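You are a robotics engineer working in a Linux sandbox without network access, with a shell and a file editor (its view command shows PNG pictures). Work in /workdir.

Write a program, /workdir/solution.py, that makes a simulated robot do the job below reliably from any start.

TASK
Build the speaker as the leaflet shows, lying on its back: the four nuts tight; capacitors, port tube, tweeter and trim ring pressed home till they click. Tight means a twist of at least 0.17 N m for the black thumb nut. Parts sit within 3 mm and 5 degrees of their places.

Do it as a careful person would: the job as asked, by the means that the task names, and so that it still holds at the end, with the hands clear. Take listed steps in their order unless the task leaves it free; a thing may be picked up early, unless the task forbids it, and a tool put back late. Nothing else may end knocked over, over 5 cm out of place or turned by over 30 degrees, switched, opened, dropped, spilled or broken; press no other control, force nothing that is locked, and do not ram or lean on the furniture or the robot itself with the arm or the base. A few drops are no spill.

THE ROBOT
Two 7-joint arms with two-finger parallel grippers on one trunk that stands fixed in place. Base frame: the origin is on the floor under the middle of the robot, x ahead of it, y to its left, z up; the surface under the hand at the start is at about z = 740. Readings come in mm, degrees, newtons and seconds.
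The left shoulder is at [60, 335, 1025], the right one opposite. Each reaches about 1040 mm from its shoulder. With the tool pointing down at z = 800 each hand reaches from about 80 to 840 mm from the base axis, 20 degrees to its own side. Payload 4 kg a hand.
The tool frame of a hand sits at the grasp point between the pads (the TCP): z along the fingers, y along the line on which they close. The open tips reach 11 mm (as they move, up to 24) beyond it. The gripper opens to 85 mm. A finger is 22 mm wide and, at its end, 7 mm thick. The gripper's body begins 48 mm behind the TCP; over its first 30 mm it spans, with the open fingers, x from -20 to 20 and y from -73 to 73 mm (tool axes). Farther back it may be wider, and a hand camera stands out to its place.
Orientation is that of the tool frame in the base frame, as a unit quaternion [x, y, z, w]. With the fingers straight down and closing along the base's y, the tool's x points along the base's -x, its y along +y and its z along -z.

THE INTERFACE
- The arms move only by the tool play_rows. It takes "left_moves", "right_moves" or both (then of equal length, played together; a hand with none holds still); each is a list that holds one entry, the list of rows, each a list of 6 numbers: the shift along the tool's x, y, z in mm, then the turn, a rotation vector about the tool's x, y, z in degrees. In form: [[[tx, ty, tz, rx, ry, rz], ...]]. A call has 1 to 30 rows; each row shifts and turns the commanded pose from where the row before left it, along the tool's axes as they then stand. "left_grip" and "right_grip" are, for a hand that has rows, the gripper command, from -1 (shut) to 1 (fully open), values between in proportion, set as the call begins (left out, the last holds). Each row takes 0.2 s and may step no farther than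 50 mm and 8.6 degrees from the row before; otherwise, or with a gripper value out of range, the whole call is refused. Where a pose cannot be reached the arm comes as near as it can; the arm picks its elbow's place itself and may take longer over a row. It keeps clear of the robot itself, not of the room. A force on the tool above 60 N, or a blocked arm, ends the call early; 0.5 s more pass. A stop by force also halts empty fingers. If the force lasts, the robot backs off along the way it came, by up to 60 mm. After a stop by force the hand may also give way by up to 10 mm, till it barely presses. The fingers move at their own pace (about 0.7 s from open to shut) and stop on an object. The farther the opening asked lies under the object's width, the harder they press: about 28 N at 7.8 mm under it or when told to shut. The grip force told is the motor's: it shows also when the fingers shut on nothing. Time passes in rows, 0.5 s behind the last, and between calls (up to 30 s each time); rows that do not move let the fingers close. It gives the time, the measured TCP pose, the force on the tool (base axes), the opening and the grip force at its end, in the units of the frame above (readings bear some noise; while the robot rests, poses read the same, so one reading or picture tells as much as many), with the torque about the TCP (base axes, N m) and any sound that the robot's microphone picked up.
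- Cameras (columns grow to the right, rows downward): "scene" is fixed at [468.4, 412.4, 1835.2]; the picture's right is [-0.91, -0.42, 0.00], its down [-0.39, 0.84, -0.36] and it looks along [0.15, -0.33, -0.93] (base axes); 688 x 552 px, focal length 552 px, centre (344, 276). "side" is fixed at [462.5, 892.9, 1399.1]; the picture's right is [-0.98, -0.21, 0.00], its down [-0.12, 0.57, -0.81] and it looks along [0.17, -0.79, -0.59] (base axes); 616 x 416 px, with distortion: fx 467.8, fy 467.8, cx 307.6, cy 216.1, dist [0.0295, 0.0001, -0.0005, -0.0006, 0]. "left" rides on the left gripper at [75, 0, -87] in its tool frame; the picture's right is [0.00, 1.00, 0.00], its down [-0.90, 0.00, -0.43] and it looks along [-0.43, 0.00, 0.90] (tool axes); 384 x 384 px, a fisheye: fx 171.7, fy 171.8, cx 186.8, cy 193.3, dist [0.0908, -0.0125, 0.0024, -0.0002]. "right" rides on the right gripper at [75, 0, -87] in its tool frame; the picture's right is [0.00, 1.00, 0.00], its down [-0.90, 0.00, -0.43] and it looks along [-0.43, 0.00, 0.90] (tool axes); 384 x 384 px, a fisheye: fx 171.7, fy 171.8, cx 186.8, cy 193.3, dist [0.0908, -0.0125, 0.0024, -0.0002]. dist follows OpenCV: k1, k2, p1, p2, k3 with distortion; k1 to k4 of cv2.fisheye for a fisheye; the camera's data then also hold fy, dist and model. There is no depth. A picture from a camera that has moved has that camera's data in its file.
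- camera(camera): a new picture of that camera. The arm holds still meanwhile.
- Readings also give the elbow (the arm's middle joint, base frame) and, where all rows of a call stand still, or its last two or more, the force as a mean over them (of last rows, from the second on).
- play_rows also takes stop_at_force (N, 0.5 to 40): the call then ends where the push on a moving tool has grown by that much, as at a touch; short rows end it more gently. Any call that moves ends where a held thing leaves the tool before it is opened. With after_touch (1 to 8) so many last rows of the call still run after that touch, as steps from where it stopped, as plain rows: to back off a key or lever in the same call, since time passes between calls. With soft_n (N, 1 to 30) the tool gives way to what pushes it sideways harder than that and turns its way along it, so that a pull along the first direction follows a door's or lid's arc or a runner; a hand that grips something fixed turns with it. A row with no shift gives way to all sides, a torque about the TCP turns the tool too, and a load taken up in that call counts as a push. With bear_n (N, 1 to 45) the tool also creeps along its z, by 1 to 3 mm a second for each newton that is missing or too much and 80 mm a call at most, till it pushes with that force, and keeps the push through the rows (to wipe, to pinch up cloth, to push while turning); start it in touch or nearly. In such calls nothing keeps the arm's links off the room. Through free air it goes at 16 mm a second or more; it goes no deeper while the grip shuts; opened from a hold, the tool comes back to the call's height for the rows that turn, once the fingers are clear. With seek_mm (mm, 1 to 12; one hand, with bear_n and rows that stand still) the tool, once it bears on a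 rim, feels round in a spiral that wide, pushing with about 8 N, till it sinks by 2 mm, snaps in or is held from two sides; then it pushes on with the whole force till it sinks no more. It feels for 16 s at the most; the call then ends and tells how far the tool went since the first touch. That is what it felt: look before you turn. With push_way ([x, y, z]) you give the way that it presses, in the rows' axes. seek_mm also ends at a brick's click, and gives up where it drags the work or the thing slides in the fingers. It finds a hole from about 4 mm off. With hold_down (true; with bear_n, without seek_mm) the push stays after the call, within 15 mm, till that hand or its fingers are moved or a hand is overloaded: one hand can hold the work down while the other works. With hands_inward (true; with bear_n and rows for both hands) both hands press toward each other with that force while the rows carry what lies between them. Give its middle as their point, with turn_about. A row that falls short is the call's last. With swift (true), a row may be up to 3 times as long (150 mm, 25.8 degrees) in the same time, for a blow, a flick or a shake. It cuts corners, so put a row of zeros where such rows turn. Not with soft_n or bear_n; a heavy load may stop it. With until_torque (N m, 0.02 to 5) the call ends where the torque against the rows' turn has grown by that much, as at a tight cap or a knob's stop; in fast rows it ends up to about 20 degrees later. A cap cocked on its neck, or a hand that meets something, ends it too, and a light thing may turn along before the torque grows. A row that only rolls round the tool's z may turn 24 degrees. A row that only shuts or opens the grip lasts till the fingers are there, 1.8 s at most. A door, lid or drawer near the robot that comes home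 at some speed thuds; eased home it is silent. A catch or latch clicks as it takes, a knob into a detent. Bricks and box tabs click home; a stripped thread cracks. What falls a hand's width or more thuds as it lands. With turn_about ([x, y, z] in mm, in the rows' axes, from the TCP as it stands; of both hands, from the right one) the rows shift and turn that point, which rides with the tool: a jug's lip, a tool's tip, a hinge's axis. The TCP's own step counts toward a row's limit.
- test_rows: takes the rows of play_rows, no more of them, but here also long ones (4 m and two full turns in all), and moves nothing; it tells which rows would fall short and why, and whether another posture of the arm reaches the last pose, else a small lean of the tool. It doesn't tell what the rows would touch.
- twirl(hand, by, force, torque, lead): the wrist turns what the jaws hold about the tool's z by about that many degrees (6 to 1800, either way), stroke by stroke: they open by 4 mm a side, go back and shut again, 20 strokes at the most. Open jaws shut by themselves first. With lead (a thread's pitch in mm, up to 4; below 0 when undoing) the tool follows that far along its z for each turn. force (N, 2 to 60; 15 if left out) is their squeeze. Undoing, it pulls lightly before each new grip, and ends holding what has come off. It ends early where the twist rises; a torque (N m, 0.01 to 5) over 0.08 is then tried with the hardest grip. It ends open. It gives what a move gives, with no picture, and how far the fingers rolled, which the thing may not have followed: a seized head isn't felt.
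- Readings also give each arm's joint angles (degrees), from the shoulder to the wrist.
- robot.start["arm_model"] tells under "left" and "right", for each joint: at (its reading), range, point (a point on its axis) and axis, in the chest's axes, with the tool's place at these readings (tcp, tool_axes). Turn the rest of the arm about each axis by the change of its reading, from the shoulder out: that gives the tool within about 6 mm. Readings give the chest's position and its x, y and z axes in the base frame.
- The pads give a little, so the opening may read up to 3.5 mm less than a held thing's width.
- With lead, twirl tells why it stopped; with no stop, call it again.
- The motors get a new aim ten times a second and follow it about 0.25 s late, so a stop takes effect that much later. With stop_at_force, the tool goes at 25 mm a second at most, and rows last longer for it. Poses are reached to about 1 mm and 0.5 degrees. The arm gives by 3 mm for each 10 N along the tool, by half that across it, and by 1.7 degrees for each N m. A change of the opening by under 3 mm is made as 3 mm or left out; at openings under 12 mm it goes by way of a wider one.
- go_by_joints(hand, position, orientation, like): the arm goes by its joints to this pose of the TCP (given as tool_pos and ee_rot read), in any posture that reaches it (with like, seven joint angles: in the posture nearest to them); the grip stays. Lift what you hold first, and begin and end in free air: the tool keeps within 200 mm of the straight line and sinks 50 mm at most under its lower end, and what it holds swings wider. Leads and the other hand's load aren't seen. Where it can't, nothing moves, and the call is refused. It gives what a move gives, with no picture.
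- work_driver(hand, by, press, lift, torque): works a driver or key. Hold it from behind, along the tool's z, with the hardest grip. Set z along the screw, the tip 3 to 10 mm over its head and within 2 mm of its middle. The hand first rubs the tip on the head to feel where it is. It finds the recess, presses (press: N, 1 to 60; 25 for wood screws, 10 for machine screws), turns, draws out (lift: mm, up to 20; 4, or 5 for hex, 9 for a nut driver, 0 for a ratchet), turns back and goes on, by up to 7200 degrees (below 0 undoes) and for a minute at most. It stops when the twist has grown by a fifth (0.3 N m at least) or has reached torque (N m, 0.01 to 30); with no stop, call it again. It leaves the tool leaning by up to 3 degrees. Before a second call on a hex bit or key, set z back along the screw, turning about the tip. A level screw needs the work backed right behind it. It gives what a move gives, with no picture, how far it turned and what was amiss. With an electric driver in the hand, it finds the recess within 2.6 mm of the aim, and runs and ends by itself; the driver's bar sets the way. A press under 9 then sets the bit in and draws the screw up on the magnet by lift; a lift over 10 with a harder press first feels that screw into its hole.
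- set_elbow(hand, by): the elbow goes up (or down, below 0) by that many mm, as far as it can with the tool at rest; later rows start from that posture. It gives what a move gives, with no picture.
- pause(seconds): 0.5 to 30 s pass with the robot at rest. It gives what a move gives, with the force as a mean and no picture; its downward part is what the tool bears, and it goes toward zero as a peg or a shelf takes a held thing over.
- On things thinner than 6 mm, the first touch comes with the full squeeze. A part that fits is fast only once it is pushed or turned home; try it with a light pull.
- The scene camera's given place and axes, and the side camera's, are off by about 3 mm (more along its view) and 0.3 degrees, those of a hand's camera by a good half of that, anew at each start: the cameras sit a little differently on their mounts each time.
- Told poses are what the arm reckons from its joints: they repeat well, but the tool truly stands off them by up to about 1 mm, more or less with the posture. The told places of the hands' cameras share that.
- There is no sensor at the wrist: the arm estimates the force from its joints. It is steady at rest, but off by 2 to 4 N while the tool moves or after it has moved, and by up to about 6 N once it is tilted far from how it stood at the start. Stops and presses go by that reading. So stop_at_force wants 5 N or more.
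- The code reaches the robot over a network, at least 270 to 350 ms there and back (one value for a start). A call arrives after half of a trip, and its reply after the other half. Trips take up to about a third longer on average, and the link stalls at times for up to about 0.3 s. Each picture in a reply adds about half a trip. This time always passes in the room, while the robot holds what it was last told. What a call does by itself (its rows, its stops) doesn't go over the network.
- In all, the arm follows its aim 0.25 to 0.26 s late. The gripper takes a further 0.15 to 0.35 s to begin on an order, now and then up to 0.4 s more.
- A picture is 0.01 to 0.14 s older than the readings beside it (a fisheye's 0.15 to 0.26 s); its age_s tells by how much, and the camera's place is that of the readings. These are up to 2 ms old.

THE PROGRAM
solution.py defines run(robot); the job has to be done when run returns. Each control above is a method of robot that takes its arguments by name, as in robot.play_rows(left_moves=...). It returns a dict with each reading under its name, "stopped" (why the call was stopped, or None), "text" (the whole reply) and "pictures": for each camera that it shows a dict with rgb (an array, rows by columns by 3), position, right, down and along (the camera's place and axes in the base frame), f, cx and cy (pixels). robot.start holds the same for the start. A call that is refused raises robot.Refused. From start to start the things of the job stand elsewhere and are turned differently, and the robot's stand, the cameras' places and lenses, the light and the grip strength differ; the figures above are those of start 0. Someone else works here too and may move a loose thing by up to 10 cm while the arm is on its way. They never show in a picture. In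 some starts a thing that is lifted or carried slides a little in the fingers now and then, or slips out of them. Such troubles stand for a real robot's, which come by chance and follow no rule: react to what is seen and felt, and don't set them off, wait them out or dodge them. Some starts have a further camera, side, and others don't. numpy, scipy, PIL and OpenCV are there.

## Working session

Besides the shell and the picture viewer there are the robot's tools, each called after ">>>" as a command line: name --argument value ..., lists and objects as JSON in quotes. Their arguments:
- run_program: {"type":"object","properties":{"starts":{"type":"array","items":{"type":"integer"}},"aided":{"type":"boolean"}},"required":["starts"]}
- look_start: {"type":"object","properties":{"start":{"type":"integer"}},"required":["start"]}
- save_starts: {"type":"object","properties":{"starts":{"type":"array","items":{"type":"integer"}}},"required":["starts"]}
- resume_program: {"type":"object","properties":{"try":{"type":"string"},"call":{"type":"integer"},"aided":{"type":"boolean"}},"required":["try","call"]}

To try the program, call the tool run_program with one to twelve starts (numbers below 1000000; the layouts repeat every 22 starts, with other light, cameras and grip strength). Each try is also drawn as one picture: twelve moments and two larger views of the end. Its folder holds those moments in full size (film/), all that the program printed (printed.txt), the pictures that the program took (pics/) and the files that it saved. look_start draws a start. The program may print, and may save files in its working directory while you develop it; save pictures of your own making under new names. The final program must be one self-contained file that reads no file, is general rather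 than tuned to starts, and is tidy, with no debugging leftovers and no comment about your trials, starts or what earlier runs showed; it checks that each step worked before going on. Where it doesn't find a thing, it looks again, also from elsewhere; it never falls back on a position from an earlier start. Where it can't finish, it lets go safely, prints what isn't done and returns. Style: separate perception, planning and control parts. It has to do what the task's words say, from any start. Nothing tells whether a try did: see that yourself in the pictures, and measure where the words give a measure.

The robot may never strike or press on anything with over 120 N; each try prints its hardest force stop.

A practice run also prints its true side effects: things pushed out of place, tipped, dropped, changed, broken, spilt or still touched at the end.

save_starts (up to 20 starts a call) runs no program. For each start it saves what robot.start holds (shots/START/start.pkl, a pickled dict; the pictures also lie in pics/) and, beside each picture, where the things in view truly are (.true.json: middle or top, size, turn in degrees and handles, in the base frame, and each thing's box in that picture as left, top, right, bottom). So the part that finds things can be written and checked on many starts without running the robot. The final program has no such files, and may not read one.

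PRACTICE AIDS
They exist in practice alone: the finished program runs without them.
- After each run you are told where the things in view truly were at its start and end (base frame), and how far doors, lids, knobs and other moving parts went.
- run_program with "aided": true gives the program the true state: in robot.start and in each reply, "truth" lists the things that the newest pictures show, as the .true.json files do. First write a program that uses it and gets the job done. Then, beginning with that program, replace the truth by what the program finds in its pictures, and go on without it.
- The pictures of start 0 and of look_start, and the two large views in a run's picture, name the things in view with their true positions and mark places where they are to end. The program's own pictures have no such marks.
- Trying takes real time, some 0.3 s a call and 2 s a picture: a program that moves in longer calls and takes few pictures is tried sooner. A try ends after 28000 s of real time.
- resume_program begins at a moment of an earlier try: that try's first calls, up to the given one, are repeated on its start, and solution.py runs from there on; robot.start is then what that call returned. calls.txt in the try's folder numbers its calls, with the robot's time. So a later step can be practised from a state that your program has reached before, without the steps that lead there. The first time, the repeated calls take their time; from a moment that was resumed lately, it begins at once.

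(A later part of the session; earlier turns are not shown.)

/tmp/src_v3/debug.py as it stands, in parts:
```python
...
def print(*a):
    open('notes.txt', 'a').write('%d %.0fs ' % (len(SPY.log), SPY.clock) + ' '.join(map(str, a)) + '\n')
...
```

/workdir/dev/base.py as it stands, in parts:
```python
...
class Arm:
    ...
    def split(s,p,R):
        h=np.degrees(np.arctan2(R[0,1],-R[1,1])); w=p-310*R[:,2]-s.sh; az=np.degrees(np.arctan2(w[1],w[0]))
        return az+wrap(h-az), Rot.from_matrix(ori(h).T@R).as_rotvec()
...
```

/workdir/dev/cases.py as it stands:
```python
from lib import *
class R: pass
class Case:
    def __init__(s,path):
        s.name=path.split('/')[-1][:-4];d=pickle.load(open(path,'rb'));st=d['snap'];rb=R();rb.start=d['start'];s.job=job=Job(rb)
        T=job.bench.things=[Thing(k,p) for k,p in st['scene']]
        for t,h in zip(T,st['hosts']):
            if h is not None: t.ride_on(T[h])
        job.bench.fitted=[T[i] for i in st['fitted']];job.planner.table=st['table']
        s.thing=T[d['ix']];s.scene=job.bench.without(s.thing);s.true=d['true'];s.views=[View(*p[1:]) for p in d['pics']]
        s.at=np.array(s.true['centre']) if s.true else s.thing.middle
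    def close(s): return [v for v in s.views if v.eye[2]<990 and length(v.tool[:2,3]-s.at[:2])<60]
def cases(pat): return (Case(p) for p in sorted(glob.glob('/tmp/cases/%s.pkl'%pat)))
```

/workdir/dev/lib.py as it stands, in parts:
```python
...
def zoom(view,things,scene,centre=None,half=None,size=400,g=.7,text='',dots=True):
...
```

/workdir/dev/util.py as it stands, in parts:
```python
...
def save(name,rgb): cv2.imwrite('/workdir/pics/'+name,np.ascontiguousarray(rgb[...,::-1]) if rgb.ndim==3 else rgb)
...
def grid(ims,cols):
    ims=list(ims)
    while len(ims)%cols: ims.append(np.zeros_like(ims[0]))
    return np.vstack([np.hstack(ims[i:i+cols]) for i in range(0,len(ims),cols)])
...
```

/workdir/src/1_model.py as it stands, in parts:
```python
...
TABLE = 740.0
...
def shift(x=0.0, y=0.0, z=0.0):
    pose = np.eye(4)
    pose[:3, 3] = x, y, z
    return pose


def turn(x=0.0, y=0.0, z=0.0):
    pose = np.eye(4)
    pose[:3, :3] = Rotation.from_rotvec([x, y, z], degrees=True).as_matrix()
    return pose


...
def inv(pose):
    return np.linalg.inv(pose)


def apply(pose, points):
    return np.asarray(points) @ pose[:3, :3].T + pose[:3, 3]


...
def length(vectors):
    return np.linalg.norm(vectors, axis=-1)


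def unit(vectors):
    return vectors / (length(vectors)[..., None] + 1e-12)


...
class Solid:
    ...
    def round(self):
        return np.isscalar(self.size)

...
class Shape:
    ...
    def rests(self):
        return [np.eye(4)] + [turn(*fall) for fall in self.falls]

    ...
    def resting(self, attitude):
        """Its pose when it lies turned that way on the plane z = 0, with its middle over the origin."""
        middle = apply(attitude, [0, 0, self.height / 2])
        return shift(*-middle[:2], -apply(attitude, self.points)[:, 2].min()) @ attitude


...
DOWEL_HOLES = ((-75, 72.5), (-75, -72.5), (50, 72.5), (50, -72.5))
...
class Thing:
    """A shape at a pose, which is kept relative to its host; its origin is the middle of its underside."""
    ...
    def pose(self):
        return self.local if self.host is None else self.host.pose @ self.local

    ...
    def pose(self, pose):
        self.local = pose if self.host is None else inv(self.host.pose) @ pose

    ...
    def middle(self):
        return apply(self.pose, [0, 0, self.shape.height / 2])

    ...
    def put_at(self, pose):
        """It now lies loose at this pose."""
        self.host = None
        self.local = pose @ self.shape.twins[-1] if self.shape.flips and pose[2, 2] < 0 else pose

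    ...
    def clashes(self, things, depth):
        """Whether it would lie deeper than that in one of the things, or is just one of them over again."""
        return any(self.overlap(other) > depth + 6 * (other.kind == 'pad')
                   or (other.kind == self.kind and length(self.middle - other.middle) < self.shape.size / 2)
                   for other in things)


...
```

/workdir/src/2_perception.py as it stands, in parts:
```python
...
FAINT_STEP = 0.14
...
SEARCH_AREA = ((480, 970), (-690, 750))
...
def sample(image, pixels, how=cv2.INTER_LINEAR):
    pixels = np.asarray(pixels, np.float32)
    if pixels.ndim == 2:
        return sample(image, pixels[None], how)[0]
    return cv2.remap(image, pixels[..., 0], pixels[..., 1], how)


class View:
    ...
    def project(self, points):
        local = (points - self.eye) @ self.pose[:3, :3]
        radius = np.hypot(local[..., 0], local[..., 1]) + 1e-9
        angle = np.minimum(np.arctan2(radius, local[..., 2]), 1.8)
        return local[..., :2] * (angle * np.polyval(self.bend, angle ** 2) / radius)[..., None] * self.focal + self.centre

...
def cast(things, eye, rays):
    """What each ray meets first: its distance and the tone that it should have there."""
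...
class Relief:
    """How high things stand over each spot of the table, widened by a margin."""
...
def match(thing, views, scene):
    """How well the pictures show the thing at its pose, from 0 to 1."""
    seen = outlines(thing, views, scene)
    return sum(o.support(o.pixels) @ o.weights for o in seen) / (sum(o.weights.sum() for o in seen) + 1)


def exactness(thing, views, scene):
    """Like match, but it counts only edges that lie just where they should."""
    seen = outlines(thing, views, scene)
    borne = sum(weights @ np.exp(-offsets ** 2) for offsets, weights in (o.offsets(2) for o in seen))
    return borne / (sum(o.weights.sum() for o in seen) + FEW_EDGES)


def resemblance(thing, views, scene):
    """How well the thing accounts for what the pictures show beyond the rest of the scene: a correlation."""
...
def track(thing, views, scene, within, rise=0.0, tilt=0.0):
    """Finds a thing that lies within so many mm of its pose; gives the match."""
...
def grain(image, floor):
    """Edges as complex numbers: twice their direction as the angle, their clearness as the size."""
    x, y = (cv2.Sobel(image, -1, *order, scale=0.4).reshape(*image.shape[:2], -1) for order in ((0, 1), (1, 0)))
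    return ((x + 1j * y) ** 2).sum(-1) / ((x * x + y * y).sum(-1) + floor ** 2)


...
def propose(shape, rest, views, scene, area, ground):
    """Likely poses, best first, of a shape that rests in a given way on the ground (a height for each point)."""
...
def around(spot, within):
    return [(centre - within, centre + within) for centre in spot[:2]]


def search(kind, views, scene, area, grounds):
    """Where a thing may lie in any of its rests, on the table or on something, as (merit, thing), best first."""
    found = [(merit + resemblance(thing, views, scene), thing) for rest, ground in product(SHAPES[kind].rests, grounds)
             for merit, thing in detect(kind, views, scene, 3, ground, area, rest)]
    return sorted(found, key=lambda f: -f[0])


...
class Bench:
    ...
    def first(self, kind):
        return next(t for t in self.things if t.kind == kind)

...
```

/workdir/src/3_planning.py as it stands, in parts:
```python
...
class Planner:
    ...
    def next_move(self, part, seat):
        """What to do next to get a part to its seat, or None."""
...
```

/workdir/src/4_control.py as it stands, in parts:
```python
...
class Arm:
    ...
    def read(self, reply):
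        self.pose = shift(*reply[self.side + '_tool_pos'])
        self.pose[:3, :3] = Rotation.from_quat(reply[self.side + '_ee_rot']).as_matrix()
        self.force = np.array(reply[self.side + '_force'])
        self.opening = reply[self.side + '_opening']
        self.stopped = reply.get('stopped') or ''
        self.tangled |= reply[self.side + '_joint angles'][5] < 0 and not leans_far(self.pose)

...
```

```bash
cd /workdir/dev; export OMP_NUM_THREADS=1; cat lib.py | head -60; cat > t40.py <<'E'
from cases import *
import time
for c in cases('dowel_022_*'):
    t0=time.time();V=c.views[:3];th=c.thing;sc=c.scene
    grounds = lambda _: TABLE, Relief(sc, min(0.6 * th.shape.size, 20)).under
    found=search('dowel',V,sc,SEARCH_AREA,grounds)
    print(c.name,'true',c.at,c.true and c.true.get('tilt'),'was',th.middle.round(),len(c.views),'%.0fs'%(time.time()-t0))
    for m,g in found[:8]: print('    %.2f'%m,g.middle.round(),round(g.tilt),'match %.2f res %.2f ex %.2f'%(match(g,V,sc),resemblance(g,V,sc),exactness(g,V,sc)),'<<<' if length(g.middle-c.at)<15 else '')
E
python3 t40.py
```

```text
import sys,glob,time
from util import save,grid,gam,pickle
for f in sorted(glob.glob('/workdir/src/[1-5]_*.py')): exec(compile(open(f).read(),f,'exec'))
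np.set_printoptions(precision=2,suppress=True,linewidth=200)
NAMES={'speaker cabinet':'cabinet','crossover board':'board','copper coil':'coil','damping pad':'pad','cross brace':'brace','dowel':'dowel','speaker baffle':'baffle','woofer':'woofer','yellow capacitor':'capacitor','black thumb nut':'nut','trim ring':'ring','tweeter':'tweeter','port tube':'port'}
def mkview(l,mount=np.eye(4)):
    T=np.eye(4);T[:3,:3]=l[4];T[:3,3]=l[3]
    v=View(l[2],T,l[5],mount);v.side=l[0];v.name=l[1];return v
def truthings(T):
    return [Thing(NAMES[t['name']],shift(*t['centre'][:2],t['foot_top_z'][0])@turn(z=t['yaw'])) for t in T if t['name'] in NAMES]
def zoom(view,things,scene,centre=None,half=None,size=400,g=.7,text='',dots=True):
    if centre is None: centre=things[0].middle
    c=view.project(np.asarray(centre,float))
    if half is None: half=1.35*np.hypot(things[0].shape.radius,things[0].shape.height/2)*172/length(centre-view.eye)+4
    s=size/2/half
    M=np.array([[s,0,size/2-s*c[0]],[0,s,size/2-s*c[1]]])
    im=gam(np.clip(cv2.warpAffine(view.rgb,M,(size,size),flags=cv2.INTER_CUBIC),0,255),g)
    fr=cv2.warpAffine(view.free,M,(size,size))>.5
    im[cv2.morphologyEx(fr.astype(np.uint8),cv2.MORPH_GRADIENT,np.ones((2,2)))>0]=(0,200,255)
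    for t in [t for t in things if dots and t.kind!='stand']:
        o=Outline(t,view,scene)
        if not len(o): continue
        for u,q in zip(o.pixels@M[:,:2].T+M[:,2],o.support(o.pixels)):
            cv2.circle(im,(int(u[0]*16),int(u[1]*16)),18,(0,255,0) if q>.4 else (255,0,0),-1,cv2.LINE_AA,4)
    cv2.putText(im,text,(4,14),0,.45,(255,0,255),1,cv2.LINE_AA)
    return im
def desc(t): p=t.pose;return '%s %.1f %.1f %.1f yaw %.1f tilt %.1f'%(t.kind,*p[:3,3],azimuth(p[:,0]),angle_between(p[:3,2],UP))
class Run:
    def __init__(s,name):
        s.name=name;s.__dict__.update(pickle.load(open('/workdir/runs/%s/log.pkl'%name,'rb')))
    def before(s,n):
        return next((e[2] for e in s.log[:n][::-1] if 'left_tool_pos' in e[2]),s.start)
    def tool(s,n,side):
        r=s.before(n);T=shift(*r[side+'_tool_pos']);T[:3,:3]=Rotation.from_quat(r[side+'_ee_rot']).as_matrix();return T
    def cams(s,a=0,b=9999): return [k+1 for k,e in enumerate(s.log) if e[0]=='camera' and a<=k+1<=b]
    def snap(s,n): return s.snaps[min(n,len(s.snaps)-1)]
    def view(s,n):
        n=s.cams(0,n)[-1];e=s.log[n-1];side=e[1]['camera']
        v=View(e[2]['pictures'][side],s.tool(n,side),s.before(n)[side+'_opening'],s.snap(max(n,32))['mounts'][side=='right']);v.side=side;v.n=n;return v
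    def scene(s,n): return [Thing(k,p) for k,p in s.snap(n)['scene']]
    def truth(s,n): return next((e[2]['truth'] for e in s.log[:n][::-1] if e[2].get('truth')),[])
    def tr(s,n,kind): return ' | '.join('%s %s y%s t%s'%(kind,t['centre'],t['yaw'],t.get('tilt')) for t in s.truth(n) if NAMES.get(t['name'])==kind)
    def calls(s,a,b):
        for k in range(a,b+1):
            name,kw,r=s.log[k-1]
            if name=='camera': print(k,'camera');continue
            side=kw.get('hand') or ('left' if 'left_moves' in kw else 'right')
            o={q.replace(side+'_',''):(round(v,2) if np.isscalar(v) and not isinstance(v,str) else v) for q,v in kw.items() if 'moves' not in q and q not in('push_way','hand')}
            print(k,side[0],name[:5],len(kw.get(side+'_moves',[[]])[0]),o,r[side+'_tool_pos'],'F',r[side+'_force'],'T',r[side+'_torque'],'w',r[side+'_opening'],'j7',r[side+'_joint angles'][6],(r.get('stopped') or '')[:60],r.get('heard') or '')
    def pic(s,n,kind=None,half=None,size=400,dots=True,g=.7):
        v=s.view(n);sc=s.scene(v.n);tip=apply(v.tool,[0,0,30])
        if kind is None: return zoom(v,sc,sc,v.eye+v.pose[:3,2]*100,half or 192,size,g,'%s %d'%(s.name,v.n),dots)
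        t=min((t for t in sc if t.kind==kind),key=lambda t:length(t.middle-tip))
        return zoom(v,[t],sc,None,half,size,g,'%s %d m%.2f'%(s.name,v.n,match(t,[v],sc)),dots)
dowel_022_56_1016 true [559. -98. 755.] 0 was [ 554. -123.  815.] 15 4s
    1.45 [559. -98. 755.] 0 match 0.51 res 0.45 ex 0.35 <<<
    1.38 [562. -43. 744.] 90 match 0.50 res 0.39 ex 0.32 
    0.94 [654.  51. 814.] 90 match 0.43 res -0.05 ex 0.38 
    0.93 [677.  42. 814.] 90 match 0.44 res -0.04 ex 0.26 
    0.87 [625.  51. 814.] 90 match 0.42 res -0.12 ex 0.34 
    0.80 [ 721. -156.  744.] 90 match 0.21 res 0.15 ex 0.10 
    0.66 [ 614. -200.  755.] 0 match 0.10 res 0.15 ex 0.05 
    0.66 [ 614. -200.  755.] 0 match 0.10 res 0.15 ex 0.05 
dowel_022_56_282 true [615. -18. 764.] 0 was [585. -62. 871.] 37 3s
    0.93 [640.  38. 814.] 90 match 0.39 res 0.03 ex 0.26 
    0.74 [ 584. -192.  755.] 0 match 0.08 res 0.24 ex 0.04 
    0.74 [ 584. -192.  755.] 0 match 0.08 res 0.24 ex 0.04 
    0.74 [ 618. -161.  755.] 0 match 0.11 res 0.21 ex 0.04 
    0.74 [ 618. -161.  755.] 0 match 0.11 res 0.21 ex 0.04 
    0.73 [601.  49. 814.] 90 match 0.39 res -0.18 ex 0.21 
    0.71 [ 553. -243.  744.] 90 match 0.27 res -0.02 ex 0.18 
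    0.69 [ 657. -195.  755.] 0 match 0.10 res 0.17 ex 0.04 
dowel_022_56_625 true [558. -41. 744.] 90 was [ 544. -105.  819.] 37 3s
    1.14 [653.  50. 814.] 90 match 0.42 res 0.15 ex 0.40 
    0.92 [689.  50. 814.] 90 match 0.42 res -0.06 ex 0.33 
    0.90 [694.  49. 814.] 90 match 0.42 res -0.07 ex 0.32 
    0.71 [ 582. -195.  755.] 0 match 0.10 res 0.19 ex 0.04 
    0.70 [ 556. -280.  755.] 0 match 0.12 res 0.16 ex 0.05 
    0.70 [ 556. -280.  755.] 0 match 0.12 res 0.16 ex 0.05 
    0.65 [ 582. -164.  755.] 0 match 0.11 res 0.12 ex 0.04 
    0.65 [ 582. -164.  755.] 0 match 0.11 res 0.12 ex 0.04 
dowel_022_58_461 true [551. -25. 744.] 90 was [543. -64. 819.] 15 3s
    1.47 [551. -25. 744.] 90 match 0.55 res 0.45 ex 0.42 <<<
    0.67 [ 584. -153.  755.] 0 match 0.11 res 0.14 ex 0.04 
    0.67 [ 584. -153.  755.] 0 match 0.11 res 0.14 ex 0.04 
    0.67 [689.  67. 813.] 90 match 0.39 res -0.29 ex 0.25 
    0.66 [ 584. -142.  755.] 0 match 0.12 res 0.11 ex 0.04 
    0.66 [ 584. -142.  755.] 0 match 0.12 res 0.11 ex 0.04 
    0.63 [ 584. -163.  755.] 0 match 0.11 res 0.10 ex 0.04 
    0.63 [ 584. -163.  755.] 0 match 0.11 res 0.10 ex 0.04 
dowel_022_59_413 true [ 542. -148.  769.] 0 was [ 537. -177.  800.] 15 3s
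    1.47 [ 541. -148.  769.] 0 match 0.56 res 0.37 ex 0.44 <<<
    1.13 [682.  61. 813.] 90 match 0.51 res 0.14 ex 0.35 
    1.02 [628.  49. 813.] 90 match 0.40 res 0.16 ex 0.26 
    0.93 [614.  61. 813.] 90 match 0.30 res 0.12 ex 0.30 
    0.86 [ 598. -151.  744.] 90 match 0.17 res 0.25 ex 0.06 
    0.79 [ 721. -125.  744.] 90 match 0.21 res 0.13 ex 0.09 
    0.61 [ 686. -144.  744.] 90 match 0.17 res -0.00 ex 0.07 
    0.55 [ 585. -159.  755.] 0 match 0.09 res 0.05 ex 0.03 
dowel_022_60_314 true [ 549. -100.  744.] 90 was [ 545. -168.  800.] 15 3s
    1.22 [ 546. -101.  744.] 90 match 0.31 res 0.40 ex 0.19 <<<
    1.22 [ 546. -101.  744.] 90 match 0.31 res 0.40 ex 0.19 <<<
    1.04 [ 578. -303.  744.] 90 match 0.17 res 0.42 ex 0.06 
    1.01 [618.  56. 814.] 90 match 0.37 res 0.14 ex 0.26 
    0.79 [ 722. -129.  744.] 90 match 0.20 res 0.15 ex 0.07 
    0.72 [ 553. -120.  755.] 0 match 0.13 res 0.17 ex 0.07 
    0.72 [ 553. -120.  755.] 0 match 0.13 res 0.17 ex 0.07 
    0.59 [619.  66. 814.] 90 match 0.31 res -0.23 ex 0.21 
dowel_022_61_190 true [ 630. -101.  744.] 90 was [ 572. -125.  818.] 37 3s
    0.86 [633.  44. 813.] 90 match 0.47 res -0.14 ex 0.37 
    0.86 [649.  41. 813.] 90 match 0.41 res -0.09 ex 0.28 
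    0.82 [ 722. -126.  744.] 90 match 0.19 res 0.19 ex 0.08 
    0.79 [ 634. -247.  755.] 0 match 0.10 res 0.28 ex 0.03 
    0.79 [ 634. -247.  755.] 0 match 0.10 res 0.28 ex 0.03 
    0.75 [ 556. -289.  744.] 90 match 0.29 res 0.01 ex 0.14 
    0.73 [627.  36. 813.] 90 match 0.35 res -0.11 ex 0.24 
    0.71 [ 587. -219.  755.] 0 match 0.10 res 0.20 ex 0.04 
dowel_022_62_194 true [550.  -2. 744.] 90 was [547. -39. 820.] 15 4s
    1.36 [552.  -2. 744.] 90 match 0.50 res 0.40 ex 0.38 <<<
    0.73 [ 587. -175.  755.] 0 match 0.11 res 0.20 ex 0.04 
    0.73 [ 587. -175.  755.] 0 match 0.11 res 0.20 ex 0.04 
    0.70 [ 587. -159.  755.] 0 match 0.11 res 0.18 ex 0.04 
    0.70 [ 587. -159.  755.] 0 match 0.11 res 0.18 ex 0.04 
    0.61 [ 588. -132.  755.] 0 match 0.11 res 0.09 ex 0.04 
    0.61 [ 588. -132.  755.] 0 match 0.11 res 0.09 ex 0.04 
    0.59 [684.  66. 814.] 90 match 0.35 res -0.31 ex 0.21 
dowel_022_62_287 true [ 563. -157.  744.] 90 was [ 547. -214.  800.] 15 3s
    1.28 [ 563. -157.  744.] 90 match 0.47 res 0.31 ex 0.36 <<<
    1.24 [ 563. -157.  744.] 90 match 0.47 res 0.30 ex 0.36 <<<
    0.74 [ 570. -148.  755.] 0 match 0.14 res 0.17 ex 0.11 
    0.68 [ 686. -146.  744.] 90 match 0.21 res 0.00 ex 0.10 
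    0.68 [ 686. -146.  744.] 90 match 0.21 res 0.00 ex 0.10 
    0.65 [ 582. -233.  755.] 0 match 0.11 res 0.12 ex 0.05 
    0.65 [ 582. -233.  755.] 0 match 0.11 res 0.12 ex 0.05 
    0.63 [ 685. -154.  744.] 90 match 0.21 res -0.04 ex 0.11 
dowel_022_63_381 true [690. -41. 764.] 0 was [655. -85. 850.] 15 3s
    0.91 [658.  29. 814.] 90 match 0.45 res -0.03 ex 0.22 
    0.86 [ 686. -197.  744.] 90 match 0.20 res 0.19 ex 0.10 
    0.76 [ 686. -192.  755.] 0 match 0.16 res 0.17 ex 0.08 
    0.76 [ 686. -192.  755.] 0 match 0.16 res 0.17 ex 0.08 
    0.73 [ 687. -177.  755.] 0 match 0.14 res 0.15 ex 0.07 
    0.69 [ 779. -185.  744.] 90 match 0.22 res 0.01 ex 0.11 
    0.68 [ 687. -165.  755.] 0 match 0.13 res 0.13 ex 0.06 
    0.68 [ 687. -165.  755.] 0 match 0.13 res 0.13 ex 0.06 
dowel_022_64_211 true [631. -23. 771.] 0 was [618. -37. 850.] 37 3s
    0.91 [ 661. -217.  755.] 0 match 0.15 res 0.34 ex 0.06 
    0.91 [ 661. -217.  755.] 0 match 0.15 res 0.34 ex 0.06 
    0.84 [ 661. -205.  755.] 0 match 0.14 res 0.29 ex 0.05 
    0.79 [ 559. -271.  744.] 90 match 0.34 res -0.02 ex 0.25 
    0.73 [ 683. -187.  755.] 0 match 0.12 res 0.18 ex 0.06 
    0.73 [ 683. -187.  755.] 0 match 0.12 res 0.18 ex 0.06 
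    0.64 [ 535. -205.  789.] 0 match 0.23 res -0.01 ex 0.21 
    0.50 [604.  22. 814.] 90 match 0.28 res -0.31 ex 0.23 
dowel_022_65_284 true [ 589. -151.  744.] 90 was [ 557. -141.  809.] 15 4s
    1.28 [ 588. -150.  744.] 90 match 0.46 res 0.31 ex 0.38 <<<
    1.28 [ 588. -150.  744.] 90 match 0.46 res 0.31 ex 0.38 <<<
    0.76 [ 657. -233.  755.] 0 match 0.10 res 0.23 ex 0.05 
    0.76 [ 657. -233.  755.] 0 match 0.10 res 0.23 ex 0.05 
    0.73 [676.  26. 813.] 90 match 0.40 res -0.21 ex 0.27 
    0.72 [ 633. -251.  755.] 0 match 0.10 res 0.19 ex 0.05 
    0.71 [ 655. -229.  755.] 0 match 0.09 res 0.18 ex 0.05 
    0.71 [ 655. -229.  755.] 0 match 0.09 res 0.18 ex 0.05 
dowel_022_65_358 true [ 528. -128.  744.] 90 was [ 547. -146.  814.] 15 3s
    1.60 [ 529. -128.  744.] 90 match 0.53 res 0.53 ex 0.41 <<<
    1.60 [ 529. -128.  744.] 90 match 0.53 res 0.53 ex 0.41 <<<
    1.08 [ 660. -231.  744.] 90 match 0.23 res 0.39 ex 0.09 
    0.77 [ 586. -226.  755.] 0 match 0.13 res 0.22 ex 0.06 
    0.77 [ 586. -226.  755.] 0 match 0.13 res 0.22 ex 0.06 
    0.76 [ 547. -276.  789.] 0 match 0.26 res 0.07 ex 0.20 
    0.75 [ 585. -210.  755.] 0 match 0.14 res 0.19 ex 0.06 
    0.75 [ 585. -210.  755.] 0 match 0.14 res 0.19 ex 0.06 
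```

```bash
cd /workdir/dev; export OMP_NUM_THREADS=1; cat > t41.py <<'E'
from cases import *
ims=[]
for n in '56_282 56_625 61_190 63_381 64_211 58_461'.split():
    c=next(cases('dowel_022_'+n));V=c.views[:3];th=c.thing;sc=c.scene
    sh=th.shape;lying=c.true.get('tilt',0)>45
    best=None
    for a in range(0,180,10) if lying else [0]:
        r=sh.resting(sh.rests[lying]);t=Thing('dowel',shift(*c.at[:2],c.true['foot_top_z'][0])@turn(z=a)@r)
        m=track(t,V,sc,2)+resemblance(t,V,sc)
        if not best or m>best[0]: best=m,t
    t=best[1];th.put_at(t.pose)
    cab=c.job.bench.first('cabinet')
    k=sum(x.kind=='dowel' for x in c.job.bench.fitted)
    t0=time.time();mv=c.job.planner.next_move(th,cab.pose@shift(*DOWEL_HOLES[k],55))
    print(n,'local',apply(inv(cab.pose),t.middle).round(),'match %.2f res %.2f ex %.2f'%(match(t,V,sc),resemblance(t,V,sc),exactness(t,V,sc)),'move',mv and (mv.part.kind,mv.final),'%.0fs'%(time.time()-t0))
    ims+=[zoom(v,[t],sc,half=40,size=300,text=n) for v in V]
save('a',grid(ims,6))
E
python3 t41.py
```

```text
56_282 local [ 71. -40.  24.] match 0.25 res 0.00 ex 0.08 move None 134s
56_625 local [ 94. -96.   2.] match 0.44 res 0.14 ex 0.32 move None 1s
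61_190 local [148.  47.   3.] match 0.38 res 0.33 ex 0.23 move ('dowel', False) 4s
63_381 local [83. 46. 24.] match 0.57 res 0.22 ex 0.31 move ('dowel', True) 1s
64_211 local [ 49. -23.  31.] match 0.63 res 0.57 ex 0.58 move ('dowel', False) 83s
58_461 local [  80. -103.    2.] match 0.54 res 0.44 ex 0.35 move None 2sTraceback (most recent call last):
  File "/workdir/dev/t41.py", line 17, in <module>
    save('a',grid(ims,6))
    ~~~~^^^^^^^^^^^^^^^^^
  File "/workdir/dev/util.py", line 33, in save
    def save(name,rgb): cv2.imwrite('/workdir/pics/'+name,np.ascontiguousarray(rgb[...,::-1]) if rgb.ndim==3 else rgb)
                        ~~~~~~~~~~~^^^^^^^^^^^^^^^^^^^^^^^^^^^^^^^^^^^^^^^^^^^^^^^^^^^^^^^^^^^^^^^^^^^^^^^^^^^^^^^^^^^
cv2.error: OpenCV(4.12.0) /io/opencv/modules/imgcodecs/src/loadsave.cpp:1051: error: (-2:Unspecified error) could not find a writer for the specified extension in function 'imwrite_'
```

View /workdir/pics/a.png

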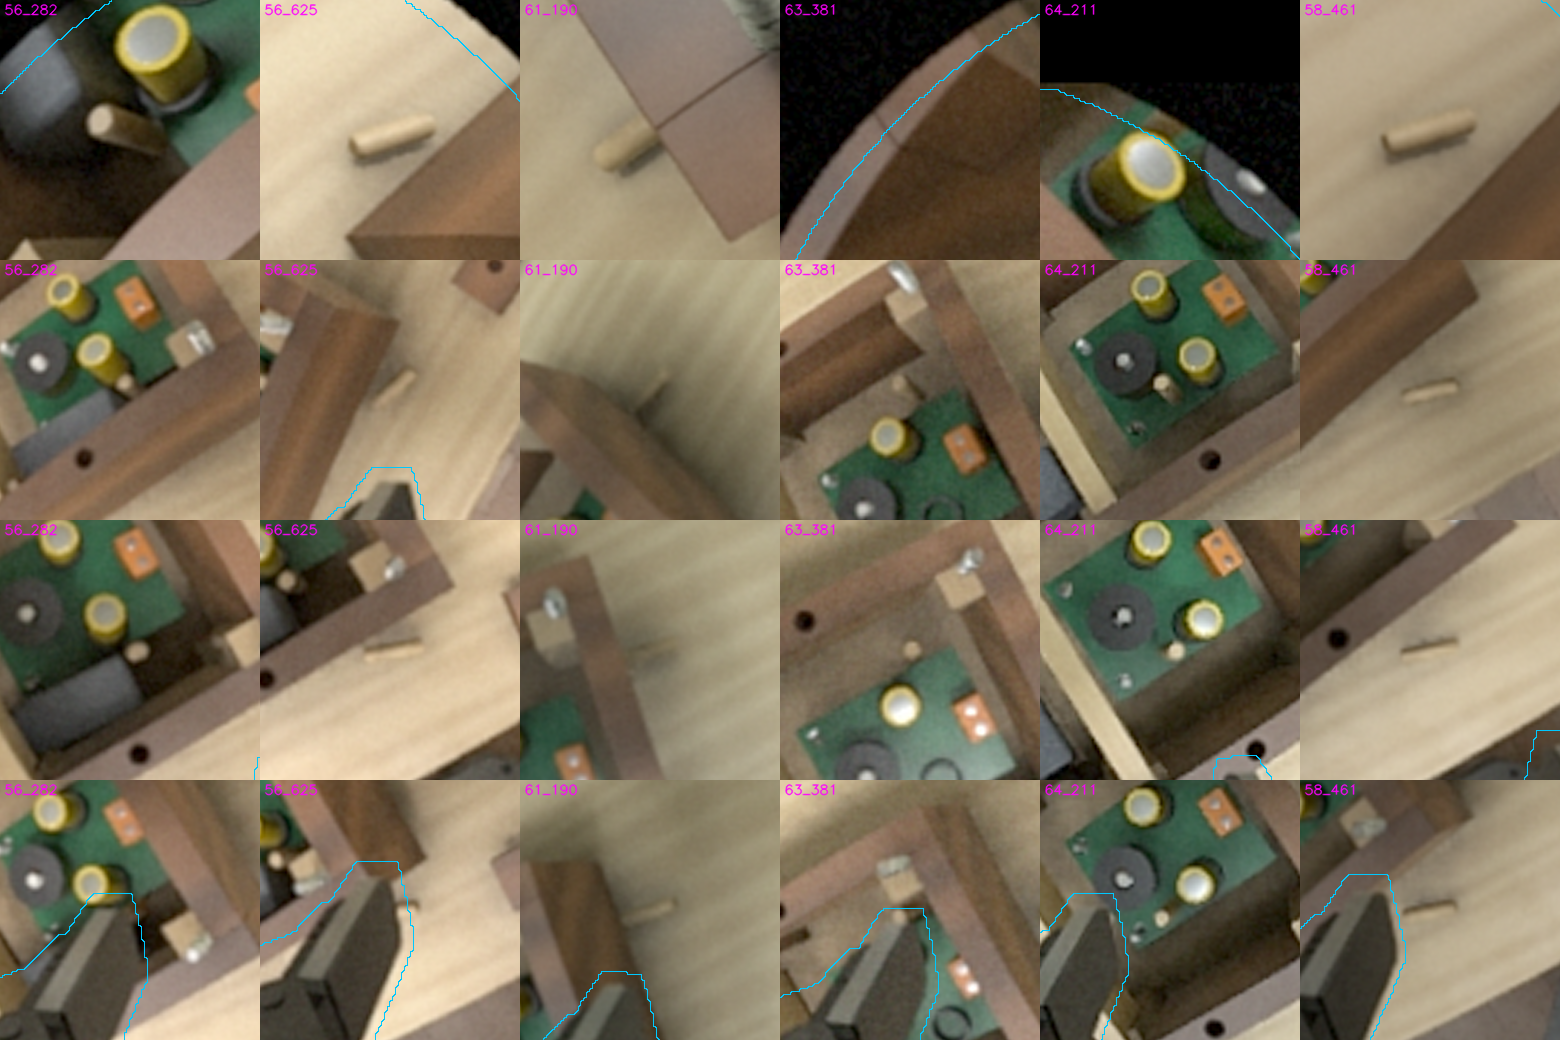

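```bash
cd /workdir/dev; export OMP_NUM_THREADS=1; sed -i "s/c.true\['foot_top_z'\]\[0\]/c.at[2]-(4 if lying else 15)/; s/save('a',/save('a.png',/; s/'56_282 56_625 61_190 63_381 64_211 58_461'/'56_625 61_190 58_461'/" t41.py; python3 t41.py; grep -n "" ../runs/022_start58/notes.txt | sed -n '/ 46[0-9] /,+0p' | head; awk '$1>=455 && $1<=560' ../runs/022_start58/notes.txt | cut -c1-170 | head -50
```

```text
56_625 local [ 95. -94.   4.] match 0.41 res 0.17 ex 0.31 move None 2s
61_190 local [149.  47.   4.] match 0.38 res 0.32 ex 0.22 move ('dowel', False) 1s
58_461 local [  80. -103.    4.] match 0.54 res 0.45 ex 0.42 move ('dowel', False) 3s
455 1197s   seated dowel 0.66 [-0.5 -0.5]
455 1197s STEP 8 dowel
457 1206s   sight holder 0.57 [-0.   0.5]
461 1215s DROP dowel [543. -64. 819.]
462 1217s SETBACK the dowel is not where it should be
469 1229s   guess 1.47 [551. -25. 744.] 90
469 1229s   guess 0.67 [ 584. -153.  755.] 0
469 1229s   guess 0.75 [561. 128. 810.] 0
478 1265s   examine 0.50 [552. -26. 744.] t89 | 0.10 [512. -43. 755.] t0 | 0.50 [552. -26. 744.] t89 | 0.28 [552. -25. 741.] t92 |
487 1306s   examine 0.10 [ 586. -129.  744.] t89 | 0.08 [ 587. -149.  755.] t0 | 0.10 [ 586. -129.  744.] t89 | 0.05 [ 592. -136.  767.] t53 |
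496 1337s   examine 0.39 [567. 133. 810.] t0 | 0.03 [548. 145. 799.] t89 | 0.39 [567. 133. 810.] t0 | 0.50 [565. 133. 811.] t8 |
496 1337s   found dowel [565. 133. 811.] 8 was [543. -64. 819.]
496 1337s   TRUE [([707.0, 150.0, 810.0], 0)]
496 1337s   relay dowel 0 left [ 630. -160.  740.] [7, 10]
498 1371s   sight dowel 0.32 [-0.6  4.5]
501 1379s   missed 18.1
502 1380s SETBACK the dowel is not where it should be
509 1392s   guess 1.19 [549. -23. 744.] 90
509 1392s   guess 0.79 [640.  64. 813.] 90
509 1392s   guess 0.71 [703. 127. 830.] 0
518 1422s   examine 0.49 [552. -26. 744.] t89 | 0.49 [552. -26. 744.] t89 | 0.49 [552. -26. 744.] t89 |
527 1462s   examine 0.31 [618.  43. 824.] t0 | 0.13 [638.  63. 813.] t89 | 0.31 [618.  43. 824.] t0 | 0.34 [616.  46. 824.] t16 |
536 1515s   examine 0.33 [724. 127. 744.] t89 | 0.33 [724. 127. 744.] t89 | 0.22 [705. 126. 830.] t0 | 0.33 [719. 120. 753.] t150 |
536 1515s   found dowel [552. -26. 744.] 90 was [565. 133. 811.]
536 1515s   TRUE [([551.0, -25.0, 744.0], 90)]
536 1515s   relay dowel 1 right [ 643. -168.  744.] [60, 60]
541 1553s   sight dowel 0.47 [0.2 0.1]
548 1574s   load dowel 0.34 [0.1 0.2 0.8]
551 1584s   relay dowel 1 right [ 630. -260.  740.] [-40, 50]
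555 1598s   sight dowel 0.46 [ 0.3 -2.1]
```

```bash
cd /workdir; cp -r src /tmp/src_v4; cd dev; export OMP_NUM_THREADS=1; cat ed.py; cat > t42.py <<'E'
from cases import *
import lib
def calm(view,scene):
    if not hasattr(view,'calm'):
        flat=(np.stack(np.meshgrid(np.arange(384),np.arange(384)),-1)-view.centre)/view.focal
        angles=np.linspace(0,1.8,200);angle=np.interp(length(flat),angles*np.polyval(view.bend,angles**2),angles)[...,None]
        rays=np.concatenate([unit(flat)*np.sin(angle),np.cos(angle)],-1)@view.pose[:3,:3].T
        tones=cast(scene,view.eye,rays.reshape(-1,3))[1].reshape(rays.shape)
        view.calm=(length(cv2.morphologyEx(tones,cv2.MORPH_GRADIENT,np.ones((K,K))))<0.2).astype(np.float32)
    return view.calm
def top_view(paint, grid, views, scene):
    colour, edges, cover = 0, 0, 0.3
    for view in views:
        pixels, sights = view.project(grid), grid[1::3, 1::3] - view.eye
        depth = cast(scene, view.eye, unit(sights).reshape(-1, 3))[0].reshape(sights.shape[:2])
        shown = cv2.resize((depth > length(sights) - 1).astype(np.float32), grid.shape[1::-1])
        weight = cv2.erode(sample(view.free, pixels), np.ones((3, 3))) * shown * unit(view.eye - grid)[..., 2] ** 2
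        likeness = sample(view.likeness(paint), pixels)
        plain = sample(calm(view,scene),pixels)
        colour = colour + weight * likeness*CW
        edges = edges + weight * plain * grain(sample(view.tones, pixels), FAINT_STEP)
        cover = cover + weight
    return colour / cover, edges / cover
lib.top_view=top_view
K=5
for c in cases('dowel_022_*'):
    V=c.views[:3];th=c.thing;sc=c.scene;sh=th.shape;lying=c.true.get('tilt',0)>45
    t0=time.time();[calm(v,sc) for v in V];out=['%.1fs'%(time.time()-t0)]
    for CW in (0,.1,.3):
        P=propose(sh,sh.resting(sh.rests[lying]),V,sc,SEARCH_AREA,Relief(sc,0).under)
        P=[(s,Thing('dowel',p)) for s,p in P];P=[(s,t) for s,t in P if not t.clashes(sc,3)]
        r=[k for k,(s,t) in enumerate(P) if length(t.middle-c.at)<10]
        out.append('cw%.1f rank %s %.2f top %.2f |'%(CW,r[:1],P[r[0]][0] if r else 0,P[0][0]))
    print(c.name,int(lying),*out)
E
python3 t42.py
```

```text
def edit(p,*pairs):
    p='/workdir/src/'+p; s=open(p).read()
    for a,b in pairs:
        if isinstance(a,tuple):
            i=s.index(a[0]); j=s.index(a[1],i) if a[1] else len(s); s=s[:i]+b+s[j:]; continue
        assert s.count(a)==1,(p,a,s.count(a))
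        s=s.replace(a,b)
    open(p,'w').write(s)
dowel_022_56_1016 0 0.2s cw0.0 rank [12] 0.24 top 0.41 | cw0.1 rank [9] 0.30 top 0.44 | cw0.3 rank [4] 0.41 top 0.48 |
dowel_022_56_282 0 0.3s cw0.0 rank [] 0.00 top 0.39 | cw0.1 rank [] 0.00 top 0.40 | cw0.3 rank [] 0.00 top 0.43 |
dowel_022_56_625 1 0.2s cw0.0 rank [3] 0.38 top 0.48 | cw0.1 rank [3] 0.44 top 0.51 | cw0.3 rank [4] 0.56 top 0.63 |
dowel_022_58_461 1 0.2s cw0.0 rank [0] 0.49 top 0.49 | cw0.1 rank [0] 0.55 top 0.55 | cw0.3 rank [0] 0.68 top 0.68 |
dowel_022_59_413 0 0.1s cw0.0 rank [0] 0.48 top 0.48 | cw0.1 rank [0] 0.55 top 0.55 | cw0.3 rank [0] 0.71 top 0.71 |
dowel_022_60_314 1 0.2s cw0.0 rank [11] 0.27 top 0.41 | cw0.1 rank [7] 0.35 top 0.44 | cw0.3 rank [9] 0.51 top 0.56 |
dowel_022_61_190 1 0.2s cw0.0 rank [49] 0.24 top 0.36 | cw0.1 rank [41] 0.29 top 0.41 | cw0.3 rank [43] 0.39 top 0.55 |
dowel_022_62_194 1 0.3s cw0.0 rank [0] 0.49 top 0.49 | cw0.1 rank [0] 0.54 top 0.54 | cw0.3 rank [0] 0.64 top 0.64 |
dowel_022_62_287 1 0.1s cw0.0 rank [0] 0.38 top 0.38 | cw0.1 rank [0] 0.45 top 0.45 | cw0.3 rank [0] 0.60 top 0.60 |
dowel_022_63_381 0 0.2s cw0.0 rank [0] 0.49 top 0.49 | cw0.1 rank [0] 0.54 top 0.54 | cw0.3 rank [0] 0.63 top 0.63 |
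dowel_022_64_211 0 0.2s cw0.0 rank [3] 0.31 top 0.46 | cw0.1 rank [2] 0.36 top 0.49 | cw0.3 rank [1] 0.45 top 0.54 |
dowel_022_65_284 1 0.2s cw0.0 rank [0] 0.40 top 0.40 | cw0.1 rank [0] 0.48 top 0.48 | cw0.3 rank [0] 0.63 top 0.63 |
dowel_022_65_358 1 0.2s cw0.0 rank [0] 0.45 top 0.45 | cw0.1 rank [0] 0.53 top 0.53 | cw0.3 rank [0] 0.68 top 0.68 |
```

```bash
cd /workdir/dev; export OMP_NUM_THREADS=1; python3 - <<'E'
s=open('t42.py').read()
i=s.index('K=5')
s=s[:i]+'''K=5
for c in cases('dowel_022_*'):
    V=c.views[:3];th=c.thing;sc=c.scene;sh=th.shape;lying=c.true.get('tilt',0)>45
    out=[]
    for CW in (.2,):
        t0=time.time();P=[]
        for r in sh.rests: P+=propose(sh,sh.resting(r),V,sc,around(th.middle,150),Relief(sc,0).under)
        P=[(s,Thing('dowel',p)) for s,p in P];P=[(s,t) for s,t in P if not t.clashes(sc,3)]
        P=[(s,resemblance(t,V,sc),t) for s,t in P]
        for w in (0,1,3):
            P.sort(key=lambda p:-p[0]-w*p[1])
            r=[k for k,p in enumerate(P) if length(p[2].middle-c.at)<10]
            out.append('w%d rank %s %s |'%(w,r[:1],np.round(P[r[0]][:2],2) if r else 0))
        out+=[(np.round(p[:2],2).tolist(),p[2].middle.round().tolist()) for p in P[:6] if length(p[2].middle-c.at)>15][:1]
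    print(c.name,int(lying),*out,'%.1fs'%(time.time()-t0))
'''
open('t43.py','w').write(s)
E
python3 t43.py
```

```text
dowel_022_56_1016 0 w0 rank [33] [0.35 0.38] | w1 rank [1] [0.35 0.38] | w3 rank [1] [0.35 0.38] | ([0.3, 0.46], [512.0, -39.0, 744.0]) 2.7s
dowel_022_56_282 0 w0 rank [] 0 | w1 rank [] 0 | w3 rank [] 0 | ([0.28, 0.38], [510.0, -41.0, 744.0]) 2.9s
dowel_022_56_625 1 w0 rank [1] [0.5  0.02] | w1 rank [8] [0.5  0.02] | w3 rank [28] [0.5  0.02] | ([0.32, 0.43], [509.0, -55.0, 744.0]) 2.4s
dowel_022_58_461 1 w0 rank [0] [0.61 0.34] | w1 rank [0] [0.61 0.34] | w3 rank [1] [0.61 0.34] | ([0.31, 0.51], [511.0, -40.0, 744.0]) 2.4s
dowel_022_59_413 0 w0 rank [0] [0.62 0.36] | w1 rank [0] [0.62 0.36] | w3 rank [1] [0.62 0.36] | ([0.29, 0.49], [511.0, -42.0, 744.0]) 2.2s
dowel_022_60_314 1 w0 rank [17] [0.43 0.44] | w1 rank [0] [0.43 0.44] | w3 rank [0] [0.43 0.44] | ([0.29, 0.46], [661.0, -218.0, 744.0]) 2.1s
dowel_022_61_190 1 w0 rank [27] [0.34 0.28] | w1 rank [8] [0.34 0.28] | w3 rank [10] [0.34 0.28] | ([0.29, 0.42], [661.0, -218.0, 744.0]) 2.3s
dowel_022_62_194 1 w0 rank [0] [0.59 0.28] | w1 rank [0] [0.59 0.28] | w3 rank [3] [0.59 0.28] | ([0.32, 0.45], [513.0, -39.0, 744.0]) 2.8s
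dowel_022_62_287 1 w0 rank [0] [0.53 0.25] | w1 rank [0] [0.53 0.25] | w3 rank [1] [0.53 0.25] | ([0.31, 0.44], [659.0, -235.0, 744.0]) 1.6s
dowel_022_63_381 0 w0 rank [0] [0.59 0.21] | w1 rank [0] [0.59 0.21] | w3 rank [2] [0.59 0.21] | ([0.3, 0.49], [662.0, -221.0, 744.0]) 3.2s
dowel_022_64_211 0 w0 rank [12] [0.42 0.56] | w1 rank [0] [0.42 0.56] | w3 rank [0] [0.42 0.56] | ([0.31, 0.45], [512.0, -40.0, 744.0]) 3.5s
dowel_022_65_284 1 w0 rank [0] [0.55 0.38] | w1 rank [0] [0.55 0.38] | w3 rank [0] [0.55 0.38] | ([0.31, 0.4], [661.0, -227.0, 744.0]) 2.1s
dowel_022_65_358 1 w0 rank [0] [0.6  0.55] | w1 rank [0] [0.6  0.55] | w3 rank [0] [0.6  0.55] | ([0.32, 0.39], [660.0, -231.0, 744.0]) 2.1s
```

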